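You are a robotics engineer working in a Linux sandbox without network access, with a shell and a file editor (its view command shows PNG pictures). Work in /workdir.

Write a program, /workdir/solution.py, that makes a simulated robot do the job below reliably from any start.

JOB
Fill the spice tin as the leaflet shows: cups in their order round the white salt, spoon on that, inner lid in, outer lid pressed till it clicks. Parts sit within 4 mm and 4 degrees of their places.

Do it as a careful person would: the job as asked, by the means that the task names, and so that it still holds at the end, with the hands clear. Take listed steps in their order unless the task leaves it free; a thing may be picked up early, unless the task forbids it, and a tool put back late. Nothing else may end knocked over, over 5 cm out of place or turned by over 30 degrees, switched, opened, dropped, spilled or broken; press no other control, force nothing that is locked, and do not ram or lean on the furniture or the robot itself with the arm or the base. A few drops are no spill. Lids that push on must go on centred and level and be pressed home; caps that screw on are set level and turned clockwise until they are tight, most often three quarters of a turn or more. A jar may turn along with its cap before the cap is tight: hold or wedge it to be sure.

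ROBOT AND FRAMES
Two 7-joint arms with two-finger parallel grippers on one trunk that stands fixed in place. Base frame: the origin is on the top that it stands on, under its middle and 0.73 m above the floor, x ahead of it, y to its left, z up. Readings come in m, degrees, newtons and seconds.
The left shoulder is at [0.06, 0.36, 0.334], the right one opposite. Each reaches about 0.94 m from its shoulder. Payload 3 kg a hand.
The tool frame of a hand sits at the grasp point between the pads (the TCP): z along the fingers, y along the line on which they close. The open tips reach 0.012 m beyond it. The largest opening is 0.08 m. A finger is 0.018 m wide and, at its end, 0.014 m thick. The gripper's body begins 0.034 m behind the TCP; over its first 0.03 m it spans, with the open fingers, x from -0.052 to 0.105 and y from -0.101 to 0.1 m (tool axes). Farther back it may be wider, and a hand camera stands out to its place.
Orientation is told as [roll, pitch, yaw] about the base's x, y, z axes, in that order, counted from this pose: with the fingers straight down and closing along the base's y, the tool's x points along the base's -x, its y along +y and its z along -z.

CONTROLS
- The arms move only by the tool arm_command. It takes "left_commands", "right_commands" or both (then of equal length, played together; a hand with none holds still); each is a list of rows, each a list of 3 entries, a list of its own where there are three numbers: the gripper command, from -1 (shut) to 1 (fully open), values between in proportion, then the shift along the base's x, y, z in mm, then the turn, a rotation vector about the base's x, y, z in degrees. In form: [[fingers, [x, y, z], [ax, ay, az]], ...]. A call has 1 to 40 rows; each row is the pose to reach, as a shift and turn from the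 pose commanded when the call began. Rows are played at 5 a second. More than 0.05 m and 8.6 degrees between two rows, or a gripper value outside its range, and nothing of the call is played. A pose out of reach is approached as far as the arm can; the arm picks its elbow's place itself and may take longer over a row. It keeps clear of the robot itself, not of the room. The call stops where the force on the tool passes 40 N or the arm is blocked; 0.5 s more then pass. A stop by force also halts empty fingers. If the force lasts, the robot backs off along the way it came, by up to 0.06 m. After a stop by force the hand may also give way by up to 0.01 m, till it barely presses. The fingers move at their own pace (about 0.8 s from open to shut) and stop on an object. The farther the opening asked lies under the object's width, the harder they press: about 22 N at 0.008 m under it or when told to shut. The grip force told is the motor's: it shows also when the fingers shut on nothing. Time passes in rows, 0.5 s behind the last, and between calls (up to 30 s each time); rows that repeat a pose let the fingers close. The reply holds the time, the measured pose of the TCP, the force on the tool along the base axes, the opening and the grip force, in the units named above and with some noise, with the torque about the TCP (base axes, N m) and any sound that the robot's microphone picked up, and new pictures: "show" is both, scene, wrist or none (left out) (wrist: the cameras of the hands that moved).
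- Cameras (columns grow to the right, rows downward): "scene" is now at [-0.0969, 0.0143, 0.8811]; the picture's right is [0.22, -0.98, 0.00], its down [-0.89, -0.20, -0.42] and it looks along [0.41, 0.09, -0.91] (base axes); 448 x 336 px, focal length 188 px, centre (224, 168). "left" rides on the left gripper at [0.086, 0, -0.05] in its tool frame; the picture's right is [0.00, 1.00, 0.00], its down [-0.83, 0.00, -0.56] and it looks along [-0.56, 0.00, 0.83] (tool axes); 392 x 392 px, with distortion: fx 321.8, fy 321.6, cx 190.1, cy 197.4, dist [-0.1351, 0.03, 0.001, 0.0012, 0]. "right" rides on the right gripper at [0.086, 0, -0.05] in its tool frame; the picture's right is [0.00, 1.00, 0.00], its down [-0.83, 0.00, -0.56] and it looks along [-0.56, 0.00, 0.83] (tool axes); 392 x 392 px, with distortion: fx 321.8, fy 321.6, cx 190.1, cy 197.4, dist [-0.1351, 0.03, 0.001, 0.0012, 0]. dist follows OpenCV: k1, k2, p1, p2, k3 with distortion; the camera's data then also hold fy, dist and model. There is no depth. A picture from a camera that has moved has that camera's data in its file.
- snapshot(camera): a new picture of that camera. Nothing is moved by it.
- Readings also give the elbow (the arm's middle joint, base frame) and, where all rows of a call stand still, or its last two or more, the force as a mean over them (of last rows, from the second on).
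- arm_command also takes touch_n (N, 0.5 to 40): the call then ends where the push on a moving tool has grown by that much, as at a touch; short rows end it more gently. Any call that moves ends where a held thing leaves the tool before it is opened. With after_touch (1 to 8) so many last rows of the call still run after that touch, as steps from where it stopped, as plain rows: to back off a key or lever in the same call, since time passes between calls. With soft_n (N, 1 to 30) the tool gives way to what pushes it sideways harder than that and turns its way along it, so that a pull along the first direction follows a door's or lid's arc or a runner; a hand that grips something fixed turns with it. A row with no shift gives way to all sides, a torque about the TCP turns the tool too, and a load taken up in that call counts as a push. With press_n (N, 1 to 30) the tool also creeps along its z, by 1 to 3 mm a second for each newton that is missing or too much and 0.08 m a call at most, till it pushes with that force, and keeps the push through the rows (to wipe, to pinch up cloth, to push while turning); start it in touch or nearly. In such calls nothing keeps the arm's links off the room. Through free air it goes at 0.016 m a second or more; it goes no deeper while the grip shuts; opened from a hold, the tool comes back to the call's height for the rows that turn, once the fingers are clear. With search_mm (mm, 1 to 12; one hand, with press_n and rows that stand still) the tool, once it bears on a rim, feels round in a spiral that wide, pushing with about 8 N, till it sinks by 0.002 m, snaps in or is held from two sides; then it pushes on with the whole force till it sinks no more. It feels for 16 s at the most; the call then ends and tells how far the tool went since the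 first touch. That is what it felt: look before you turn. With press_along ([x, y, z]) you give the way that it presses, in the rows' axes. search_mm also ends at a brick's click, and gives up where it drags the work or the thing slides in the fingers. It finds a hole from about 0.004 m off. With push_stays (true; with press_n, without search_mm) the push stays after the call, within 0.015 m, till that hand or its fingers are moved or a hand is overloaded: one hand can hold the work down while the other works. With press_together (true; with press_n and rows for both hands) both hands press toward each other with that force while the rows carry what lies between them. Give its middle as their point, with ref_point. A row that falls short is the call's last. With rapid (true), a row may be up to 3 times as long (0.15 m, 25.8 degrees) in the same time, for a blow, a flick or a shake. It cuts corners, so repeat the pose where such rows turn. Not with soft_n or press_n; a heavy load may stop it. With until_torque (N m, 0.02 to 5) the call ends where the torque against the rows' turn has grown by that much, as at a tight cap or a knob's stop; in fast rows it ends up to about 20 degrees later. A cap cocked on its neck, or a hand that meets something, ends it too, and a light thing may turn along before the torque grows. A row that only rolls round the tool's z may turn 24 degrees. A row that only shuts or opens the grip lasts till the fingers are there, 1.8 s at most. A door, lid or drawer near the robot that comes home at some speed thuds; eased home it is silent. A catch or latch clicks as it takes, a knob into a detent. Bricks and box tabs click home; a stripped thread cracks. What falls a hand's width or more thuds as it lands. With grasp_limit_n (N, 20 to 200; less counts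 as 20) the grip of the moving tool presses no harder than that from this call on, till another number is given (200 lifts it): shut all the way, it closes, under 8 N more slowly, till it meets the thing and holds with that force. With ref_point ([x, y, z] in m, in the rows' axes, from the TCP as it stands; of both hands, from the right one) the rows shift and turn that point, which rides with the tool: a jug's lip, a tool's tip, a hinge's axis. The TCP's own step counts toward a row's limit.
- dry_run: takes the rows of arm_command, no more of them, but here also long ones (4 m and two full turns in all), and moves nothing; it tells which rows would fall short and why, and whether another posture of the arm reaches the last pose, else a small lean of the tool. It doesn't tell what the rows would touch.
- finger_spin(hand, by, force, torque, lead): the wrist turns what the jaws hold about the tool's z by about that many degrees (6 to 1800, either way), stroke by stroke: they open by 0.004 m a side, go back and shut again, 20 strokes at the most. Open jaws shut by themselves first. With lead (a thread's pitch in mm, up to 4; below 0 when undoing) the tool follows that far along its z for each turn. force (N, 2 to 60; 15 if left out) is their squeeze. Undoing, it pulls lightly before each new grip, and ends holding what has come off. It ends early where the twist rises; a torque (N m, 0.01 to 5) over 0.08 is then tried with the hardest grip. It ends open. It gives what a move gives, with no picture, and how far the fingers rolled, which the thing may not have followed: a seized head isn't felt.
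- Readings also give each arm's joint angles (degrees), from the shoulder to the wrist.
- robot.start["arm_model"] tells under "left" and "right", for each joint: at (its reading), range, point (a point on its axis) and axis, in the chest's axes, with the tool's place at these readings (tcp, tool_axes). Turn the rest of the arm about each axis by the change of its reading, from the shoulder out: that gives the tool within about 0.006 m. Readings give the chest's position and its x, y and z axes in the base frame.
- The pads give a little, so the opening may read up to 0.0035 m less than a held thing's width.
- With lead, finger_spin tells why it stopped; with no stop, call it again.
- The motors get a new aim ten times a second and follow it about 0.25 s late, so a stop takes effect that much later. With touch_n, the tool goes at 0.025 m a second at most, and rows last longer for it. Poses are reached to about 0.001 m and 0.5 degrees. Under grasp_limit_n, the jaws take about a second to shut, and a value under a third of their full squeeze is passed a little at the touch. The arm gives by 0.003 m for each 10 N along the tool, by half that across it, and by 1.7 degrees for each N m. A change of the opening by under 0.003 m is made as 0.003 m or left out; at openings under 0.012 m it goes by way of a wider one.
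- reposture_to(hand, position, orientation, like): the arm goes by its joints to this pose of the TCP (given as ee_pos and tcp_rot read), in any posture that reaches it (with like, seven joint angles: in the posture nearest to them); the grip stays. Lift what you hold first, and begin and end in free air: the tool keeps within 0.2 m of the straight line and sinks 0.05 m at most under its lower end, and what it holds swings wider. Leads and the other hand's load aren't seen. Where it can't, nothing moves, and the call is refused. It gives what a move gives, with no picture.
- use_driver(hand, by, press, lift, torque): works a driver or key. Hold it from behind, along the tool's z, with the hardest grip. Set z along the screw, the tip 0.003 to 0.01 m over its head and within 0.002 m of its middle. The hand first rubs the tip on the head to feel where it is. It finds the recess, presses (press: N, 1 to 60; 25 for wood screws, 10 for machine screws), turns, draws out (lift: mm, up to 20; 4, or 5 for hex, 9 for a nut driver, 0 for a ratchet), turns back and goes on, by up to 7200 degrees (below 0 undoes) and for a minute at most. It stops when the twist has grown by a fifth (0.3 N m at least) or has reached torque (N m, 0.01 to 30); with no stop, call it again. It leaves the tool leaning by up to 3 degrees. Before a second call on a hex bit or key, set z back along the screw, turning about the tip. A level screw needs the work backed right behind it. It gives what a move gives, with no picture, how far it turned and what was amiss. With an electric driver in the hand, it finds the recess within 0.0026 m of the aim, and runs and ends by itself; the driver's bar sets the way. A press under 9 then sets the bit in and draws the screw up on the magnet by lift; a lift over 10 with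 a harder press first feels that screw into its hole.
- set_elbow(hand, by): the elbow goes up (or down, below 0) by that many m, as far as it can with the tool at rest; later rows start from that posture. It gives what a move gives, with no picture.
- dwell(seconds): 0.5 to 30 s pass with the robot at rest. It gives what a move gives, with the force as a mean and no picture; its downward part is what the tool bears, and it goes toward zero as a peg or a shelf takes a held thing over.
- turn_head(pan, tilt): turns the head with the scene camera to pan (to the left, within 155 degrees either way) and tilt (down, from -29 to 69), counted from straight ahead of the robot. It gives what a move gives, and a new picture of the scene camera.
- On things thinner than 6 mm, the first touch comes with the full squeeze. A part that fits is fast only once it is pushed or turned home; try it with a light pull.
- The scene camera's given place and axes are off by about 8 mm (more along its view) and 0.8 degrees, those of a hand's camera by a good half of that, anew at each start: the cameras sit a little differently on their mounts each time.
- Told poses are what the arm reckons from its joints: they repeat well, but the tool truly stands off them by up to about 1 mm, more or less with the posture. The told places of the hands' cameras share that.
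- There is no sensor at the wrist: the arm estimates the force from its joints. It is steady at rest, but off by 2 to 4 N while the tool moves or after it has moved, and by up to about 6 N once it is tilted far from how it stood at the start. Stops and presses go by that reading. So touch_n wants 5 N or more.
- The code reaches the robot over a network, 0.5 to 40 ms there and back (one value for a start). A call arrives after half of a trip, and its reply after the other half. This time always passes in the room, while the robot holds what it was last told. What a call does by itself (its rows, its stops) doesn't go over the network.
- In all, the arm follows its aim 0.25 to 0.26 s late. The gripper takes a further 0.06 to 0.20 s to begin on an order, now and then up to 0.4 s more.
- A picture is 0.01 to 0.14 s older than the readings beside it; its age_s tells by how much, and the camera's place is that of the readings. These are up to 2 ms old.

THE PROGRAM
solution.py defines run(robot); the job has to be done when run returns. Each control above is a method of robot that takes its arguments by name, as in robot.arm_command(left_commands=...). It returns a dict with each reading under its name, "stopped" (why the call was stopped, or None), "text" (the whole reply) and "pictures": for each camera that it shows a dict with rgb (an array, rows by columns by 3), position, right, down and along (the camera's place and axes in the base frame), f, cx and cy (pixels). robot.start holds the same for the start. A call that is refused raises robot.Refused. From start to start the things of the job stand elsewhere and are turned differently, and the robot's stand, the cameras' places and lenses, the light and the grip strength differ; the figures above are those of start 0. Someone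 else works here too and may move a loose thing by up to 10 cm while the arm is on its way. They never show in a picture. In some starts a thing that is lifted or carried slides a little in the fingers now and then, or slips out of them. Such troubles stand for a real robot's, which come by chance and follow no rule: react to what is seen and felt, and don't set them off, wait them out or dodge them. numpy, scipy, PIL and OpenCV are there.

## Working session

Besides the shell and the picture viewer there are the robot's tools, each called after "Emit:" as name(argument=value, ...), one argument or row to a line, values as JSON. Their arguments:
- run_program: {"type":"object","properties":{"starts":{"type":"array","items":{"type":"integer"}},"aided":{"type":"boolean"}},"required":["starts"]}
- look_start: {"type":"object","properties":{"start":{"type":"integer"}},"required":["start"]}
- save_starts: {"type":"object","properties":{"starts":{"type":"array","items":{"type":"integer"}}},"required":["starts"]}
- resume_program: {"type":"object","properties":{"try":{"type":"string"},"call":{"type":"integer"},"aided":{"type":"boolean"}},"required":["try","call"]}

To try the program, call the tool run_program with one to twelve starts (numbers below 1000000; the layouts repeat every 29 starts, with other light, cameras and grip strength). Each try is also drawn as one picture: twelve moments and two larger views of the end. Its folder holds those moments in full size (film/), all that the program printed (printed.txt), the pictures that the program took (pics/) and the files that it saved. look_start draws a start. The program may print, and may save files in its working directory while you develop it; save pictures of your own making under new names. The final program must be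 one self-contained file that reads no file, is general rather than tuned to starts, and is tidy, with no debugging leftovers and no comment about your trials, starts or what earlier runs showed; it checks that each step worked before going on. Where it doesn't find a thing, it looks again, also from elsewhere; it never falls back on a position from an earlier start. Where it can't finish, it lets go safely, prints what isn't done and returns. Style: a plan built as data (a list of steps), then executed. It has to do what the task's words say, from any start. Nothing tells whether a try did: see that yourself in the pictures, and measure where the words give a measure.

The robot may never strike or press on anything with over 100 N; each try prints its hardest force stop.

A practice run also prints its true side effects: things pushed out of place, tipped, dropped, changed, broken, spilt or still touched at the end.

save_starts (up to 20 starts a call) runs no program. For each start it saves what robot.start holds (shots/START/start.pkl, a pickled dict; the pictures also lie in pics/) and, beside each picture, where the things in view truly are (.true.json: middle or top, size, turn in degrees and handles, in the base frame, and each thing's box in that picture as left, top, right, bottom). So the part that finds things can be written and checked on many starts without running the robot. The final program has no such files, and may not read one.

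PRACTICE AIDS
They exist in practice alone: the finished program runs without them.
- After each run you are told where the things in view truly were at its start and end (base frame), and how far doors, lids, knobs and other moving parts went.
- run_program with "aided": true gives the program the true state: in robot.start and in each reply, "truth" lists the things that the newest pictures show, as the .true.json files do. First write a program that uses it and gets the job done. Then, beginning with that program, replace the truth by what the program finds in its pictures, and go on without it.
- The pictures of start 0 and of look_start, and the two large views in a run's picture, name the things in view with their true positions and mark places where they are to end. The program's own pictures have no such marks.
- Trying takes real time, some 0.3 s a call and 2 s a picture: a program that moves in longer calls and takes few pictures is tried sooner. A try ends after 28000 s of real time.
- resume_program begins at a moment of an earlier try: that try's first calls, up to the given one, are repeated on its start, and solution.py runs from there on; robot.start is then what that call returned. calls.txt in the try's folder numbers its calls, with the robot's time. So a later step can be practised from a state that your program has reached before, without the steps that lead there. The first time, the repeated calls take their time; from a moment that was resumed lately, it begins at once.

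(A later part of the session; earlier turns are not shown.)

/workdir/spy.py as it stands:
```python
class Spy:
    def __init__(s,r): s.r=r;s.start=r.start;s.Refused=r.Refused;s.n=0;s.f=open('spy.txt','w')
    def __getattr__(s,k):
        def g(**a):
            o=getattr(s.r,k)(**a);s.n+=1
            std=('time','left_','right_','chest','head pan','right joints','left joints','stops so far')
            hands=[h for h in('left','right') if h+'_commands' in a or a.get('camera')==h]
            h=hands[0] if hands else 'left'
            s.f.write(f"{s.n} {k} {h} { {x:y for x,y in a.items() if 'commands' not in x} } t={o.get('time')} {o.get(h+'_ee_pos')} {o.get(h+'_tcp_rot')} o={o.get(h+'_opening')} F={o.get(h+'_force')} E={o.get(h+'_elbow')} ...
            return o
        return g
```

Emit:
run_program(
  starts=[66,40,41,42,43,44,46,49],
  aided=true,
)

```text
start 66: the program ran to its end; ended at 550 s after 343 calls; force stops 0; side effects: none; picture: runs/026_start66/film.png
truly, at the start (base frame, m): spice tin middle [0.346, 0.08, 0.047], turned -90.0 degrees; salt cup middle [0.473, 0.492, 0.025], turned -165.0 degrees; turmeric cup middle [0.147, 0.255, 0.027], turned 64.0 degrees; nigella cup middle [0.51, 0.398, 0.031], turned -94.0 degrees; chilli cup middle [0.382, 0.234, 0.031], turned 117.0 degrees; fennel cup middle [0.187, 0.342, 0.031], turned 3.0 degrees; rock salt cup middle [0.203, 0.155, 0.031], turned 175.0 degrees; cumin cup middle [0.377, 0.327, 0.031], turned -161.0 degrees; inner lid middle [0.443, -0.112, 0.023], turned -90.0 degrees; glass-topped lid middle [0.216, -0.144, 0.031], turned -169.0 degrees; red towel middle [0.271, 0.578, 0.025], its own corners [[0.364, 0.506, 0.001], [0.257, 0.598, 0.001], [0.221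, 0.512, 0.001], [0.352, 0.622, 0.001]], 21% lying open
truly, at the end (base frame, m): spice tin middle [0.346, 0.08, 0.047], turned -90.0 degrees; salt cup middle [0.345, 0.081, 0.035], turned 118.0 degrees; turmeric cup middle [0.402, 0.08, 0.035], turned 150.0 degrees; nigella cup middle [0.375, 0.032, 0.035], turned -157.0 degrees; chilli cup middle [0.318, 0.031, 0.035], turned 64.0 degrees; fennel cup middle [0.29, 0.08, 0.035], turned 53.0 degrees; rock salt cup middle [0.318, 0.13, 0.035], turned 171.0 degrees; cumin cup middle [0.374, 0.129, 0.035], turned 85.0 degrees; spice spoon middle [0.346, 0.082, 0.041], turned -90.0 degrees; inner lid middle [0.347, 0.081, 0.065], turned -84.0 degrees; glass-topped lid middle [0.346, 0.08, 0.091], turned -141.0 degrees; red towel middle [0.271, 0.578, 0.025], its own corners [[0.364, 0.506, 0.001], [0.257, 0.598, 0.001], [0.221, 0.512, 0.001], [0.352, 0.622, 0.001]], 21% lying open
Not done: []

start 40: the program ran to its end; ended at 3301 s after 2378 calls; force stops 0; side effects: none; picture: runs/026_start40/film.png
truly, at the start (base frame, m): spice tin middle [0.344, 0.105, 0.047], turned -90.0 degrees; salt cup middle [0.338, 0.432, 0.031], turned 168.0 degrees; turmeric cup middle [0.51, 0.425, 0.031], turned 15.0 degrees; nigella cup middle [0.426, 0.348, 0.031], turned 54.0 degrees; chilli cup middle [0.49, 0.159, 0.031], turned -150.0 degrees; fennel cup middle [0.182, 0.07, 0.031], turned -170.0 degrees; rock salt cup middle [0.182, 0.252, 0.031], turned -163.0 degrees; inner lid middle [0.437, -0.088, 0.023], turned -90.0 degrees; glass-topped lid middle [0.208, -0.134, 0.031], turned 39.0 degrees; red towel middle [0.271, 0.578, 0.025], its own corners [[0.364, 0.506, 0.001], [0.257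, 0.598, 0.001], [0.221, 0.512, 0.001], [0.352, 0.622, 0.001]], 21% lying open
truly, at the end (base frame, m): spice tin middle [0.344, 0.105, 0.047], turned -90.0 degrees; salt cup middle [0.344, 0.105, 0.035], turned 114.0 degrees; turmeric cup middle [0.401, 0.106, 0.035], turned 7.0 degrees; nigella cup middle [0.372, 0.056, 0.035], turned -2.0 degrees; chilli cup middle [0.314, 0.057, 0.035], turned 100.0 degrees; fennel cup middle [0.288, 0.104, 0.035], turned -145.0 degrees; rock salt cup middle [0.315, 0.153, 0.035], turned -167.0 degrees; cumin cup middle [0.373, 0.153, 0.035], turned 178.0 degrees; spice spoon middle [0.343, 0.107, 0.041], turned -89.0 degrees; inner lid middle [0.344, 0.105, 0.065], turned -82.0 degrees; glass-topped lid middle [0.344, 0.105, 0.091], turned 71.0 degrees; red towel middle [0.272, 0.578, 0.024], its own corners [[0.364, 0.506, 0.001], [0.257, 0.598, 0.001], [0.221, 0.512, 0.001], [0.353, 0.625, 0.001]], 21% lying open
Not done: []

start 41: the program ran to its end; ended at 564 s after 388 calls; force stops 0; side effects: none; picture: runs/026_start41/film.png
truly, at the start (base frame, m): spice tin middle [0.341, -0.118, 0.047], turned -90.0 degrees; salt cup middle [0.488, 0.164, 0.031], turned 15.0 degrees; turmeric cup middle [0.208, -0.088, 0.031], turned 11.0 degrees; nigella cup middle [0.351, 0.193, 0.031], turned -70.0 degrees; chilli cup middle [0.406, 0.078, 0.031], turned 43.0 degrees; fennel cup middle [0.205, 0.027, 0.031], turned -121.0 degrees; rock salt cup middle [0.456, 0.289, 0.026], turned 4.0 degrees; cumin cup middle [0.158, 0.166, 0.031], turned -10.0 degrees; inner lid middle [0.439, -0.31, 0.023], turned -90.0 degrees; glass-topped lid middle [0.235, -0.323, 0.031], turned -174.0 degrees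; spice tin leaflet middle [0.646, -0.12, 0.133], turned -90.0 degrees; teal styling board middle [0.346, -0.118, 0.006], turned -90.0 degrees; red towel middle [0.271, 0.378, 0.025], its own corners [[0.364, 0.306, 0.001], [0.257, 0.398, 0.001], [0.221, 0.312, 0.001], [0.351, 0.423, 0.001]], 21% lying open
truly, at the end (base frame, m): spice tin middle [0.341, -0.119, 0.047], turned -90.0 degrees; salt cup middle [0.342, -0.12, 0.035], turned -16.0 degrees; turmeric cup middle [0.398, -0.118, 0.035], turned 38.0 degrees; nigella cup middle [0.37, -0.168, 0.035], turned -100.0 degrees; chilli cup middle [0.312, -0.166, 0.035], turned -23.0 degrees; fennel cup middle [0.285, -0.118, 0.035], turned -55.0 degrees; rock salt cup middle [0.312, -0.07, 0.035], turned 28.0 degrees; cumin cup middle [0.37, -0.07, 0.035], turned -66.0 degrees; spice spoon middle [0.343, -0.12, 0.041], turned -89.0 degrees; inner lid middle [0.342, -0.119, 0.065], turned -89.0 degrees; glass-topped lid middle [0.235, -0.323, 0.031], turned -174.0 degrees; red towel middle [0.271, 0.378, 0.025], its own corners [[0.364, 0.306, 0.001], [0.257, 0.398, 0.001], [0.221, 0.312, 0.001], [0.351, 0.423, 0.001]], 21% lying open
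Trouble: the left arm did not get through: the pose is out of reach
Trouble: the left arm did not get through: the pose is out of reach
Trouble: the left arm did not get through: the pose is out of reach
Trouble: the left arm did not get through: the pose is out of reach
Not done: ['outer lid']

start 42: the program ran to its end; ended at 545 s after 340 calls; force stops 0; side effects: none; picture: runs/026_start42/film.png
truly, at the start (base frame, m): spice tin middle [0.346, 0.08, 0.047], turned -90.0 degrees; salt cup middle [0.186, 0.341, 0.031], turned 112.0 degrees; turmeric cup middle [0.147, 0.121, 0.027], turned -43.0 degrees; nigella cup middle [0.455, 0.435, 0.031], turned -41.0 degrees; chilli cup middle [0.346, 0.224, 0.031], turned 87.0 degrees; fennel cup middle [0.213, 0.237, 0.031], turned -177.0 degrees; rock salt cup middle [0.455, 0.32, 0.031], turned 62.0 degrees; cumin cup middle [0.282, 0.31, 0.031], turned -6.0 degrees; inner lid middle [0.433, -0.144, 0.023], turned 75.0 degrees; glass-topped lid middle [0.203, -0.164, 0.031], turned 1.0 degrees; red towel middle [0.271, 0.578, 0.025], its own corners [[0.364, 0.506, 0.001], [0.257, 0.598, 0.001], [0.221, 0.512, 0.001], [0.352, 0.622, 0.001]], 21% lying open
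truly, at the end (base frame, m): spice tin middle [0.346, 0.08, 0.047], turned -90.0 degrees; salt cup middle [0.344, 0.081, 0.035], turned 121.0 degrees; turmeric cup middle [0.401, 0.08, 0.035], turned -106.0 degrees; nigella cup middle [0.374, 0.031, 0.035], turned -111.0 degrees; chilli cup middle [0.318, 0.031, 0.035], turned 38.0 degrees; fennel cup middle [0.289, 0.081, 0.035], turned 133.0 degrees; rock salt cup middle [0.317, 0.129, 0.035], turned 8.0 degrees; cumin cup middle [0.373, 0.129, 0.035], turned -110.0 degrees; spice spoon middle [0.345, 0.082, 0.041], turned -90.0 degrees; inner lid middle [0.346, 0.081, 0.065], turned 84.0 degrees; glass-topped lid middle [0.346, 0.08, 0.091], turned 31.0 degrees; red towel middle [0.271, 0.578, 0.025], its own corners [[0.364, 0.506, 0.001], [0.257, 0.598, 0.001], [0.221, 0.512, 0.001], [0.352, 0.622, 0.001]], 21% lying open; spoon rest middle [0.251, 0.405, 0.016], turned -90.0 degrees
Not done: []

start 43: the program ran to its end; ended at 518 s after 320 calls; force stops 0; side effects: none; picture: runs/026_start43/film.png
truly, at the start (base frame, m): spice tin middle [0.353, 0.042, 0.047], turned -173.0 degrees; salt cup middle [0.515, 0.329, 0.031], turned 127.0 degrees; turmeric cup middle [0.448, 0.434, 0.027], turned -38.0 degrees; nigella cup middle [0.167, 0.214, 0.031], turned 177.0 degrees; chilli cup middle [0.382, 0.228, 0.031], turned 42.0 degrees; fennel cup middle [0.198, 0.11, 0.031], turned -110.0 degrees; rock salt cup middle [0.382, 0.322, 0.031], turned -77.0 degrees; cumin cup middle [0.175, 0.297, 0.031], turned 93.0 degrees; inner lid middle [0.443, -0.162, 0.023], turned -90.0 degrees; glass-topped lid middle [0.2, -0.182, 0.031], turned -100.0 degrees; red towel middle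 [0.271, 0.528, 0.025], its own corners [[0.364, 0.456, 0.001], [0.257, 0.548, 0.001], [0.221, 0.462, 0.001], [0.352, 0.572, 0.001]], 21% lying open; spice tin leaflet middle [0.651, 0.052, 0.133], turned -90.0 degrees
truly, at the end (base frame, m): spice tin middle [0.353, 0.042, 0.047], turned -173.0 degrees; salt cup middle [0.353, 0.042, 0.035], turned 84.0 degrees; turmeric cup middle [0.41, 0.043, 0.035], turned -142.0 degrees; nigella cup middle [0.382, -0.006, 0.035], turned 80.0 degrees; chilli cup middle [0.325, -0.006, 0.035], turned -27.0 degrees; fennel cup middle [0.296, 0.044, 0.035], turned -52.0 degrees; rock salt cup middle [0.325, 0.092, 0.035], turned -127.0 degrees; cumin cup middle [0.382, 0.091, 0.035], turned 77.0 degrees; inner lid middle [0.353, 0.043, 0.065], turned -84.0 degrees; glass-topped lid middle [0.353, 0.042, 0.091], turned -72.0 degrees; red towel middle [0.271, 0.528, 0.025], its own corners [[0.364, 0.456, 0.001], [0.257, 0.548, 0.001], [0.221, 0.462, 0.001], [0.352, 0.572, 0.001]], 21% lying open
Not done: []

start 44: the program crashed; ended at 143 s after 96 calls; force stops 0; side effects: none; picture: runs/026_start44/film.png
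truly, at the start (base frame, m): spice tin middle [0.34, -0.011, 0.047], turned -89.0 degrees; salt cup middle [0.163, 0.281, 0.031], turned -75.0 degrees; turmeric cup middle [0.143, 0.041, 0.028], turned 11.0 degrees; nigella cup middle [0.337, 0.256, 0.031], turned 162.0 degrees; chilli cup middle [0.332, 0.146, 0.031], turned -159.0 degrees; fennel cup middle [0.162, 0.136, 0.031], turned -148.0 degrees; rock salt cup middle [0.479, 0.229, 0.031], turned 20.0 degrees; cumin cup middle [0.444, 0.396, 0.026], turned -90.0 degrees; spice spoon middle [0.241, 0.313, 0.025], turned -89.0 degrees; inner lid middle [0.439, -0.202, 0.023], turned -89.0 degrees; glass-topped lid middle [0.263, -0.297, 0.031], turned -89.0 degrees; spice tin leaflet middle [0.646, -0.02, 0.133], turned -90.0 degrees; red towel middle [0.271, 0.478, 0.025], its own corners [[0.364, 0.406, 0.001], [0.257, 0.498, 0.001], [0.221, 0.412, 0.001], [0.352, 0.522, 0.001]], 21% lying open
truly, at the end (base frame, m): spice tin middle [0.34, -0.011, 0.047], turned -89.0 degrees; turmeric cup middle [0.205, -0.128, 0.031], turned -107.0 degrees; nigella cup middle [0.337, 0.256, 0.031], turned 162.0 degrees; chilli cup middle [0.332, 0.146, 0.031], turned -159.0 degrees; fennel cup middle [0.162, 0.136, 0.031], turned -148.0 degrees; rock salt cup middle [0.479, 0.229, 0.031], turned 20.0 degrees; spice spoon middle [0.241, 0.313, 0.025], turned -89.0 degrees; inner lid middle [0.439, -0.202, 0.023], turned -89.0 degrees; glass-topped lid middle [0.263, -0.297, 0.031], turned -89.0 degrees; teal styling board middle [0.345, -0.011, 0.006], turned -89.0 degrees
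Trouble: the left arm did not get through: the pose is out of reach
Traceback (most recent call last):
  File "solution.py", line 799, in run
    job.advance(steps)
    ~~~~~~~~~~~^^^^^^^
  File "solution.py", line 756, in advance
    if (not level or step.rough_grip is not step.grip) and self.set_out(arm, step, margin):
                                                           ~~~~~~~~~~~~^^^^^^^^^^^^^^^^^^^
  File "solution.py", line 719, in set_out
    self.let_go(arm)
    ~~~~~~~~~~~^^^^^
  File "solution.py", line 705, in let_go
    arm.move(clear, clear.backed(HOVER - 0.012))
    ~~~~~~~~^^^^^^^^^^^^^^^^^^^^^^^^^^^^^^^^^^^^
  File "solution.py", line 212, in move
    raise Trouble(f"the {self.name} arm did not get through: {why or 'the pose is out of reach'}")
<run_path>.Trouble: the left arm did not get through: the pose is out of reach

During handling of the above exception, another exception occurred:

Traceback (most recent call last):
  File "solution.py", line 888, in run
    try: run0(Spy(robot))
         ~~~~^^^^^^^^^^^^
  File "solution.py", line 803, in run
    job.make_safe()
    ~~~~~~~~~~~~~^^
  File "solution.py", line 776, in make_safe
    arm.move(arm.aim.backed(HOVER))
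    ~~~~~~~~^^^^^^^^^^^^^^^^^^^^^^^
  File "solution.py", line 212, in move
    raise Trouble(f"the {self.name} arm did not get through: {why or 'the pose is out of reach'}")
<run_path>.Trouble: the left arm did not get through: the pose is out of reach

start 46: the program crashed; ended at 172 s after 116 calls; force stops 0; side effects: none; picture: runs/026_start46/film.png
truly, at the start (base frame, m): spice tin middle [0.337, 0.047, 0.047], turned -91.0 degrees; salt cup middle [0.143, 0.238, 0.027], turned -54.0 degrees; turmeric cup middle [0.265, 0.206, 0.031], turned -89.0 degrees; nigella cup middle [0.187, 0.338, 0.031], turned 5.0 degrees; chilli cup middle [0.368, 0.184, 0.031], turned 122.0 degrees; fennel cup middle [0.246, 0.283, 0.031], turned -91.0 degrees; rock salt cup middle [0.385, 0.287, 0.031], turned -125.0 degrees; cumin cup middle [0.18, 0.156, 0.031], turned 97.0 degrees; inner lid middle [0.431, -0.147, 0.023], turned -91.0 degrees; glass-topped lid middle [0.252, -0.237, 0.031], turned -91.0 degrees; red towel middle [0.271, 0.528, 0.025], its own corners [[0.364, 0.456, 0.001], [0.257, 0.548, 0.001], [0.221, 0.462, 0.001], [0.352, 0.572, 0.001]], 21% lying open; spice tin leaflet middle [0.646, 0.03, 0.133], turned -90.0 degrees
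truly, at the end (base frame, m): spice tin middle [0.337, 0.047, 0.047], turned -91.0 degrees; salt cup middle [0.143, 0.238, 0.027], turned -54.0 degrees; nigella cup middle [0.187, 0.338, 0.031], turned 5.0 degrees; chilli cup middle [0.309, -0.001, 0.035], turned 76.0 degrees; fennel cup middle [0.197, -0.046, 0.031], turned 175.0 degrees; rock salt cup middle [0.385, 0.287, 0.031], turned -125.0 degrees; cumin cup middle [0.18, 0.156, 0.031], turned 97.0 degrees; inner lid middle [0.431, -0.147, 0.023], turned -91.0 degrees; glass-topped lid middle [0.252, -0.237, 0.031], turned -91.0 degrees; teal styling board middle [0.342, 0.047, 0.006], turned -91.0 degrees
Trouble: the left arm did not get through: the pose is out of reach
Traceback (most recent call last):
  File "solution.py", line 799, in run
    job.advance(steps)
    ~~~~~~~~~~~^^^^^^^
  File "solution.py", line 756, in advance
    if (not level or step.rough_grip is not step.grip) and self.set_out(arm, step, margin):
                                                           ~~~~~~~~~~~~^^^^^^^^^^^^^^^^^^^
  File "solution.py", line 719, in set_out
    self.let_go(arm)
    ~~~~~~~~~~~^^^^^
  File "solution.py", line 705, in let_go
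    arm.move(clear, clear.backed(HOVER - 0.012))
    ~~~~~~~~^^^^^^^^^^^^^^^^^^^^^^^^^^^^^^^^^^^^
  File "solution.py", line 212, in move
    raise Trouble(f"the {self.name} arm did not get through: {why or 'the pose is out of reach'}")
<run_path>.Trouble: the left arm did not get through: the pose is out of reach

During handling of the above exception, another exception occurred:

Traceback (most recent call last):
  File "solution.py", line 888, in run
    try: run0(Spy(robot))
         ~~~~^^^^^^^^^^^^
  File "solution.py", line 803, in run
    job.make_safe()
    ~~~~~~~~~~~~~^^
  File "solution.py", line 776, in make_safe
    arm.move(arm.aim.backed(HOVER))
    ~~~~~~~~^^^^^^^^^^^^^^^^^^^^^^^
  File "solution.py", line 212, in move
    raise Trouble(f"the {self.name} arm did not get through: {why or 'the pose is out of reach'}")
<run_path>.Trouble: the left arm did not get through: the pose is out of reach

start 49: the program ran to its end; ended at 549 s after 345 calls; force stops 0; side effects: none; picture: runs/026_start49/film.png
truly, at the start (base frame, m): spice tin middle [0.408, -0.097, 0.047], turned -2.0 degrees; salt cup middle [0.149, 0.172, 0.028], turned -79.0 degrees; turmeric cup middle [0.145, 0.018, 0.027], turned 150.0 degrees; nigella cup middle [0.432, 0.284, 0.027], turned -66.0 degrees; chilli cup middle [0.352, 0.099, 0.031], turned 54.0 degrees; fennel cup middle [0.425, 0.193, 0.031], turned -103.0 degrees; rock salt cup middle [0.509, 0.188, 0.031], turned 146.0 degrees; cumin cup middle [0.204, -0.071, 0.031], turned -41.0 degrees; inner lid middle [0.438, -0.311, 0.023], turned -91.0 degrees; glass-topped lid middle [0.26, -0.402, 0.031], turned -91.0 degrees; spice tin leaflet middle [0.646, -0.12, 0.133], turned -90.0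 degrees; teal styling board middle [0.347, -0.118, 0.006], turned -91.0 degrees
truly, at the end (base frame, m): spice tin middle [0.408, -0.097, 0.047], turned -2.0 degrees; salt cup middle [0.408, -0.098, 0.035], turned -27.0 degrees; turmeric cup middle [0.465, -0.098, 0.035], turned -161.0 degrees; nigella cup middle [0.437, -0.146, 0.035], turned -43.0 degrees; chilli cup middle [0.381, -0.147, 0.035], turned -27.0 degrees; fennel cup middle [0.352, -0.097, 0.035], turned -79.0 degrees; rock salt cup middle [0.381, -0.048, 0.035], turned 107.0 degrees; cumin cup middle [0.438, -0.048, 0.035], turned -105.0 degrees; spice spoon middle [0.408, -0.096, 0.041], turned -91.0 degrees; inner lid middle [0.407, -0.097, 0.065], turned -61.0 degrees; glass-topped lid middle [0.408, -0.097, 0.091], turned -42.0 degrees; red towel middle [0.271, 0.378, 0.025], its own corners [[0.364, 0.306, 0.001], [0.257, 0.398, 0.001], [0.221, 0.312, 0.001], [0.351, 0.423, 0.001]], 21% lying open
Not done: []
```

```bash
cd /workdir && ls && cat mk.sh && wc -l src/* aided.py spy.py && cat src/0_head.py src/a_motion.py
```

```text
aided.py
dev.py
dv.py
e5.py
e6.py
ed.py
exp1.py
exp2.py
exp3.py
exp4.py
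head.py
kin.py
lg.sh
lib0.py
mk.sh
mont.py
off.py
pics
runs
shots
solution.py
sp.sh
spy.py
src
src_v1
start0
t1.py
t2.py
t3.py
t4.py
t5.py
t6.py
t7.py
tab.py
tab2.py
#!/bin/bash
cat src/0_head.py src/a_motion.py src/b_vision.py src/c_plan.py src/d_job.py > solution.py
if [ "$1" != "" ]; then sed 's/^exec(SPY)$//' $1 | cat spy.py - >> solution.py; fi
python3 -m pyflakes solution.py 2>/dev/null; python3 -c "import ast;ast.parse(open('solution.py').read())"
   44 src/0_head.py
  195 src/a_motion.py
  172 src/b_vision.py
   76 src/c_plan.py
  320 src/d_job.py
   71 aided.py
   11 spy.py
  889 total
"""Fills the spice tin: seven cups, the spoon, the inner lid and the outer lid.

Lengths are in metres and angles in degrees, in the base frame. Things are found with the hand cameras.
A part that can't be taken from straight above is first set down where it can.
"""
from collections import namedtuple

import cv2
import numpy as np
from scipy.ndimage import gaussian_filter1d, maximum_filter
from scipy.optimize import least_squares, linear_sum_assignment
from scipy.spatial.transform import Rotation

UP = np.array([0.0, 0.0, 1.0])

# The leaflet: the bearing of each cup from the salt, and where the spoon's bowl points.
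CUP_BEARINGS = {"salt": None, "turmeric": 0, "nigella": -60, "chilli": -120, "fennel": 180, "rock salt": 120, "cumin": 60}
CUP_CIRCLE = 0.0565
SPOON_BEARING = 90

# Outline: (radius, depth under the top) of each step of a part. Seat: height of its top over the tin's foot.
# Stretch: how far the outline is drawn out to both ends.
Shape = namedtuple("Shape", "height outline seat stretch", defaults=[0.0])
TIN = Shape(0.070, [(0.0875, 0.0)], 0.070)
CUP = Shape(0.038, [(0.027, 0.0)], 0.042)
SPOON = Shape(0.010, [(0.010, 0.0)], 0.034, 0.013)
REST = Shape(0.008, [(0.007, 0.0)], None, 0.020)
INNER_LID = Shape(0.021, [(0.082, 0.018), (0.011, 0.0)], 0.063)
OUTER_LID = Shape(0.037, [(0.0915, 0.023), (0.016, 0.0)], 0.098)

BOARD_TOP = 0.012
BOARD_HALF = np.array([0.19, 0.39])
LEAFLET_SLOPE, LEAFLET_HALF_WIDTH = 1.39, 0.24
TEAL = np.array([55, 100, 97], np.float32)

SHOULDER_ROOM = 0.33
TRAVEL_HEIGHT = 0.17
HOVER = 0.085


class Trouble(Exception):
    """A step did not go as it should."""


# ---------------------------------------------------------------- poses and arms

def turn(vector):
    """Rotation matrix of a rotation vector."""
    return Rotation.from_rotvec(vector, degrees=True).as_matrix()


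def heading(degrees):
    return np.array([np.cos(np.radians(degrees)), np.sin(np.radians(degrees)), 0.0])


def bearing(vector):
    return np.degrees(np.arctan2(vector[1], vector[0]))


def wrap(angle, about=0.0):
    return about + (angle - about + 180) % 360 - 180


def gap(a, b):
    """Level distance between two points."""
    return float(np.hypot(a[0] - b[0], a[1] - b[1]))


def at_height(point, z):
    return np.array([point[0], point[1], z])


def tilt(axis):
    return float(np.degrees(np.arccos(np.clip(axis[2], -1, 1))))


def lean_towards(direction, degrees):
    """Level rotation vector that tips the vertical towards a bearing."""
    return degrees * heading(direction + 90)


def lean_of(axis):
    """Level rotation vector that takes the vertical to an axis."""
    return lean_towards(bearing(axis), tilt(axis))


class Pose:
    """A tool pose: fingers down, turned by yaw about the vertical, then leaned."""

    def __init__(self, pos, yaw=0.0, lean=(0.0, 0.0, 0.0)):
        self.pos, self.yaw, self.lean = np.array(pos, float), float(yaw), np.array(lean, float)
        self.rot = turn(self.lean) @ turn(self.yaw * UP)
        self.axes = self.rot * [-1, 1, -1]

    @staticmethod
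    def of(pos, rot, near_yaw):
        lean = lean_of(rot[:, 2])
        return Pose(pos, wrap(bearing((turn(lean).T @ rot)[:, 0]), near_yaw), lean)

    def at(self, pos):
        return Pose(pos, self.yaw, self.lean)

    def shifted(self, shift):
        return self.at(self.pos + shift)

    def backed(self, distance):
        return self.shifted(-distance * self.axes[:, 2])

    def swung(self, degrees):
        return Pose(self.pos, self.yaw + degrees, turn(degrees * UP) @ self.lean)

    def blend(self, other, share):
        yaw = self.yaw + share * (other.yaw - self.yaw)
        first, last = self.swung(yaw - self.yaw), other.swung(yaw - other.yaw)
        return Pose(self.pos + share * (other.pos - self.pos), yaw, first.lean + share * (last.lean - first.lean))


class Arm:
    """One arm with its gripper and camera."""

    def __init__(self, robot, name):
        self.robot, self.name = robot, name
        start = robot.start
        model = start["arm_model"][name]
        self.shoulder, self.sense = np.add(start["chest position"], model["point"][0]), model["axis"][0][2]
        self.mount, self.calibrated = np.zeros(6), False
        self.held = None
        self.snaps = 0
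        self.read(start)
        self.aim, self.width = self.pose, self.opening

    def read(self, reply):
        pos = np.array(reply[self.name + "_ee_pos"])
        rot = Rotation.from_euler("xyz", reply[self.name + "_tcp_rot"], degrees=True).as_matrix()
        self.pose = Pose.of(pos, rot, self.outward(pos))
        self.opening, self.joints = reply[self.name + "_opening"], reply[self.name + "_joint angles"]
        self.snaps += any(line.startswith("heard") and ("snap" in line or "click" in line)
                          for line in reply.get("text", "").splitlines())

    def holds(self):
        return self.held is not None and self.held.grip.size[0] < self.opening < self.held.grip.size[1]

    def outward(self, point):
        return bearing(point - self.shoulder)

    def reach(self, point):
        return gap(point, self.shoulder)

    def suits(self, pose):
        """A quick guess at whether the arm can take a pose."""
        wrist = pose.backed(0.21).pos
        other = self.shoulder * [1, -1, 1]
        return (0.285 < self.reach(wrist) < 0.77 and min(gap(pose.pos, other), gap(wrist, other)) > 0.16
                and abs(pose.yaw - self.outward(pose.pos)) < 100)

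    def pushed_out(self, point, reach):
        return point + max(0, reach - self.reach(point)) * heading(self.outward(point))

    def gate(self, pose, height):
        """The way in to a pose: above the things and clear of the shoulder."""
        pos = self.pushed_out(pose.pos, SHOULDER_ROOM)
        return pose.at(at_height(pos, max(pos[2], height)))

    def route(self, start, goal, height=TRAVEL_HEIGHT):
        return [self.gate(start, height), self.gate(goal, height), goal]

    def path(self, stops, step, twist):
        """Poses through the stops, in short steps, bent round the arm's own shoulder."""
        poses = []
        for start, stop in zip([self.aim, *stops], stops):
            least = min(self.reach(start.pos), self.reach(stop.pos), SHOULDER_ROOM)
            line = np.array([self.pushed_out(point, least) for point in np.linspace(start.pos, stop.pos, 41)])
            length = 40 * np.linalg.norm(np.diff(line, axis=0), axis=1).max()
            swing = abs(stop.yaw - start.yaw) + np.linalg.norm(stop.lean - start.swung(stop.yaw - start.yaw).lean)
            count = int(np.ceil(max(1, length / step, swing / twist)))
            blends = (start.blend(stop, k / count) for k in range(1, count + 1))
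            poses += [pose.at(self.pushed_out(pose.pos, least)) for pose in blends]
        return poses

    def rows(self, poses):
        rows, last = [], np.zeros(3)
        fingers = float(np.clip(self.width / 0.04 - 1, -1, 1))
        for pose in poses:
            vector = Rotation.from_matrix(pose.rot @ self.aim.rot.T).as_rotvec(degrees=True)
            other = vector * (1 - 360 / max(np.linalg.norm(vector), 1e-6))
            last = min(vector, other, key=lambda v: np.linalg.norm(v - last))
            rows.append([fingers, (1000 * (pose.pos - self.aim.pos)).tolist(), last.tolist()])
        return {self.name + "_commands": rows}

    def can_follow(self, stops):
        return "every row is in reach" in self.robot.dry_run(**self.rows(self.path(stops, 0.15, 45)[:40]))["text"]

    def play(self, poses, **options):
        """Plays the poses; returns why the arm stopped early, or None."""
        for first in range(0, len(poses), 40):
            part = poses[first:first + 40]
            reply = self.robot.arm_command(**self.rows(part), **options)
            self.read(reply)
            self.aim = part[-1]
            if reply["stopped"] or np.linalg.norm(self.aim.pos - self.pose.pos) > 0.002:
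                self.aim = self.pose
            if reply["stopped"]:
                return reply["stopped"]
        return None

    def move(self, *stops):
        """Moves through free air."""
        why = self.play(self.path(stops, 0.022 if self.held else 0.03, 6))
        if not why and self.aim is self.pose and np.linalg.norm(stops[-1].pos - self.pose.pos) < 0.02:
            why = self.play(self.path(stops[-1:], 0.01, 3))
        if why or np.linalg.norm(stops[-1].pos - self.pose.pos) > 0.003:
            raise Trouble(f"the {self.name} arm did not get through: {why or 'the pose is out of reach'}")

    def travel(self, goal):
        self.move(*self.route(self.aim, goal))

    def stand_over(self, point):
        """Goes high over a point and untwists the shoulder, which winds up as the arm goes to and fro."""
        yaw = self.outward(point)
        pose = self.gate(Pose(self.shoulder * [1, 1, 0] + min(self.reach(point), 0.6) * heading(yaw), yaw), 0.2)
        if np.linalg.norm(pose.pos - self.aim.pos) > 0.02:
            self.travel(pose)
        if abs(self.joints[2]) > 15:
            like = [self.sense * yaw, self.joints[1], 0, self.joints[3], 0, self.joints[5], 0]
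            self.read(self.robot.reposture_to(hand=self.name, position=pose.pos.tolist(), orientation=[0, 0, yaw], like=like))
            self.aim = self.pose

    def feel(self, goal, step=0.002):
        """Moves slowly towards a pose; tells whether it touched something on the way."""
        return self.play(self.path([goal], step, 2), touch_n=6) is not None

    def set_jaws(self, width):
        self.width = width
        self.play([self.aim] * 3)

    def look(self):
        return View(self.robot.snapshot(camera=self.name)["pictures"][self.name], self)
```

```bash
cd /workdir && cat src/c_plan.py
```

```text
# ---------------------------------------------------------------- parts and grips

class Thing:
    """A part: the middle of its top, its axis and, for the spoon, the bearing of its bowl."""

    def __init__(self, name, shape):
        self.name, self.shape = name, shape
        self.top, self.axis, self.yaw = None, UP, 0.0

    def distance(self, points):
        """How far each point stays from the thing."""
        local = points - self.top
        local -= np.clip(local @ heading(self.yaw), -self.shape.stretch, self.shape.stretch)[:, None] * heading(self.yaw)
        height = local @ self.axis
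        radial = np.sqrt(np.maximum((local * local).sum(-1) - height * height, 0))
        return np.min([np.maximum(radial - radius, height + depth) for radius, depth in self.shape.outline], axis=0)

    def span(self):
        return self.shape.outline[0][0] + self.shape.stretch

    def foot(self):
        """Points round the thing's underside."""
        return self.top - self.shape.height * self.axis + self.span() * spokes(self.axis, 24)


# Approach, hold, release: openings to ask for. Size: the openings that tell of a good hold.
# Depth: of the fingertips under the part's top. Along: of the grip from the spoon's middle, towards its bowl.
# Yaws: the turns that suit the spoon, from its own. Leans: of the tool from the part's axis.
Grip = namedtuple("Grip", "approach hold release size depth along yaws leans")
INSIDE_CUP = Grip(0.0, 0.022, 0.0125, (0.017, 0.0210), 0.0114, 0.0, None, [0])
ROUND_CUP = Grip(0.072, 0.0, 0.068, (0.048, 0.058), 0.016, 0.0, None, [0, -22, -11, 11, 22, 31, 38, 44, 50, 56, 62])
SPOON_HANDLE = Grip(0.025, 0.0, 0.0105, (0.004, 0.0095), 0.008, -0.0065, [0, 180], [0])
SPOON_ENDS = Grip(0.06, 0.0, 0.056, (0.038, 0.047), 0.0085, 0.0, [90, -90], [0, 10, 20, 27, 34, 41, 48])
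INNER_KNOB = Grip(0.042, 0.0, 0.034, (0.017, 0.025), 0.0155, 0.0, None, [0, 10, 20, 28])
OUTER_KNOB = Grip(0.052, 0.0, 0.046, (0.025, 0.035), 0.0215, 0.0, None, [0, 10, 20, 28, 35, 42, 49])


def grasp_pose(thing, grip, yaw, lean):
    """The tool pose for a grip, leaned about the line on which the jaws close."""
    tip = 0.012 * np.cos(np.radians(lean)) + 0.009 * abs(np.sin(np.radians(lean)))
    rot = turn(lean_of(thing.axis)) @ Pose(thing.top, yaw, lean_towards(yaw, lean)).rot
    return Pose.of(thing.top + (tip - grip.depth) * thing.axis + grip.along * heading(thing.yaw), rot, yaw)


def carried(pose, thing, place, swing=0.0):
    """The tool pose that stands a thing, now held at a pose, upright at a place."""
    change = turn(swing * UP) @ turn(-lean_of(thing.axis))
    return Pose.of(place + change @ (pose.pos - thing.top), change @ pose.rot, pose.yaw + swing)


def lifted(pose):
    return pose.shifted(0.03 * UP).backed(0.03)


def block(xs, ys, zs):
    sides = [np.linspace(low, high, int((high - low) / 0.016) + 2) for low, high in (xs, ys, zs)]
    return np.stack(np.meshgrid(*sides), -1).reshape(-1, 3)


def finger_points(opening):
    """Points of both fingers, in the tool's axes."""
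    half = opening / 2
    finger = np.vstack([block((-0.009, 0.009), (half, half + 0.0145), (-0.008, 0.012)),
                        block((-0.01, 0.01), (half, half + 0.02), (-0.02, -0.02)),
                        block((-0.011, 0.011), (half, half + 0.027), (-0.033, -0.033))])
    return np.vstack([finger, finger * [1, -1, 1]])


NO_POINTS = np.zeros((0, 3))
# The gripper's body, the box on its back, the camera and the wrist.
HAND_POINTS = np.vstack([block((-0.024, 0.024), (-0.103, 0.103), (-0.066, -0.034)),
                         block((-0.053, -0.03), (-0.02, 0.02), (-0.08, -0.044)),
                         block((0.04, 0.106), (-0.018, 0.018), (-0.044, -0.044)),
                         block((-0.065, 0.065), (-0.103, 0.103), (-0.105, -0.105)),
                         block((-0.055, -0.055), (-0.055, 0.055), (-0.26, -0.12))])
```

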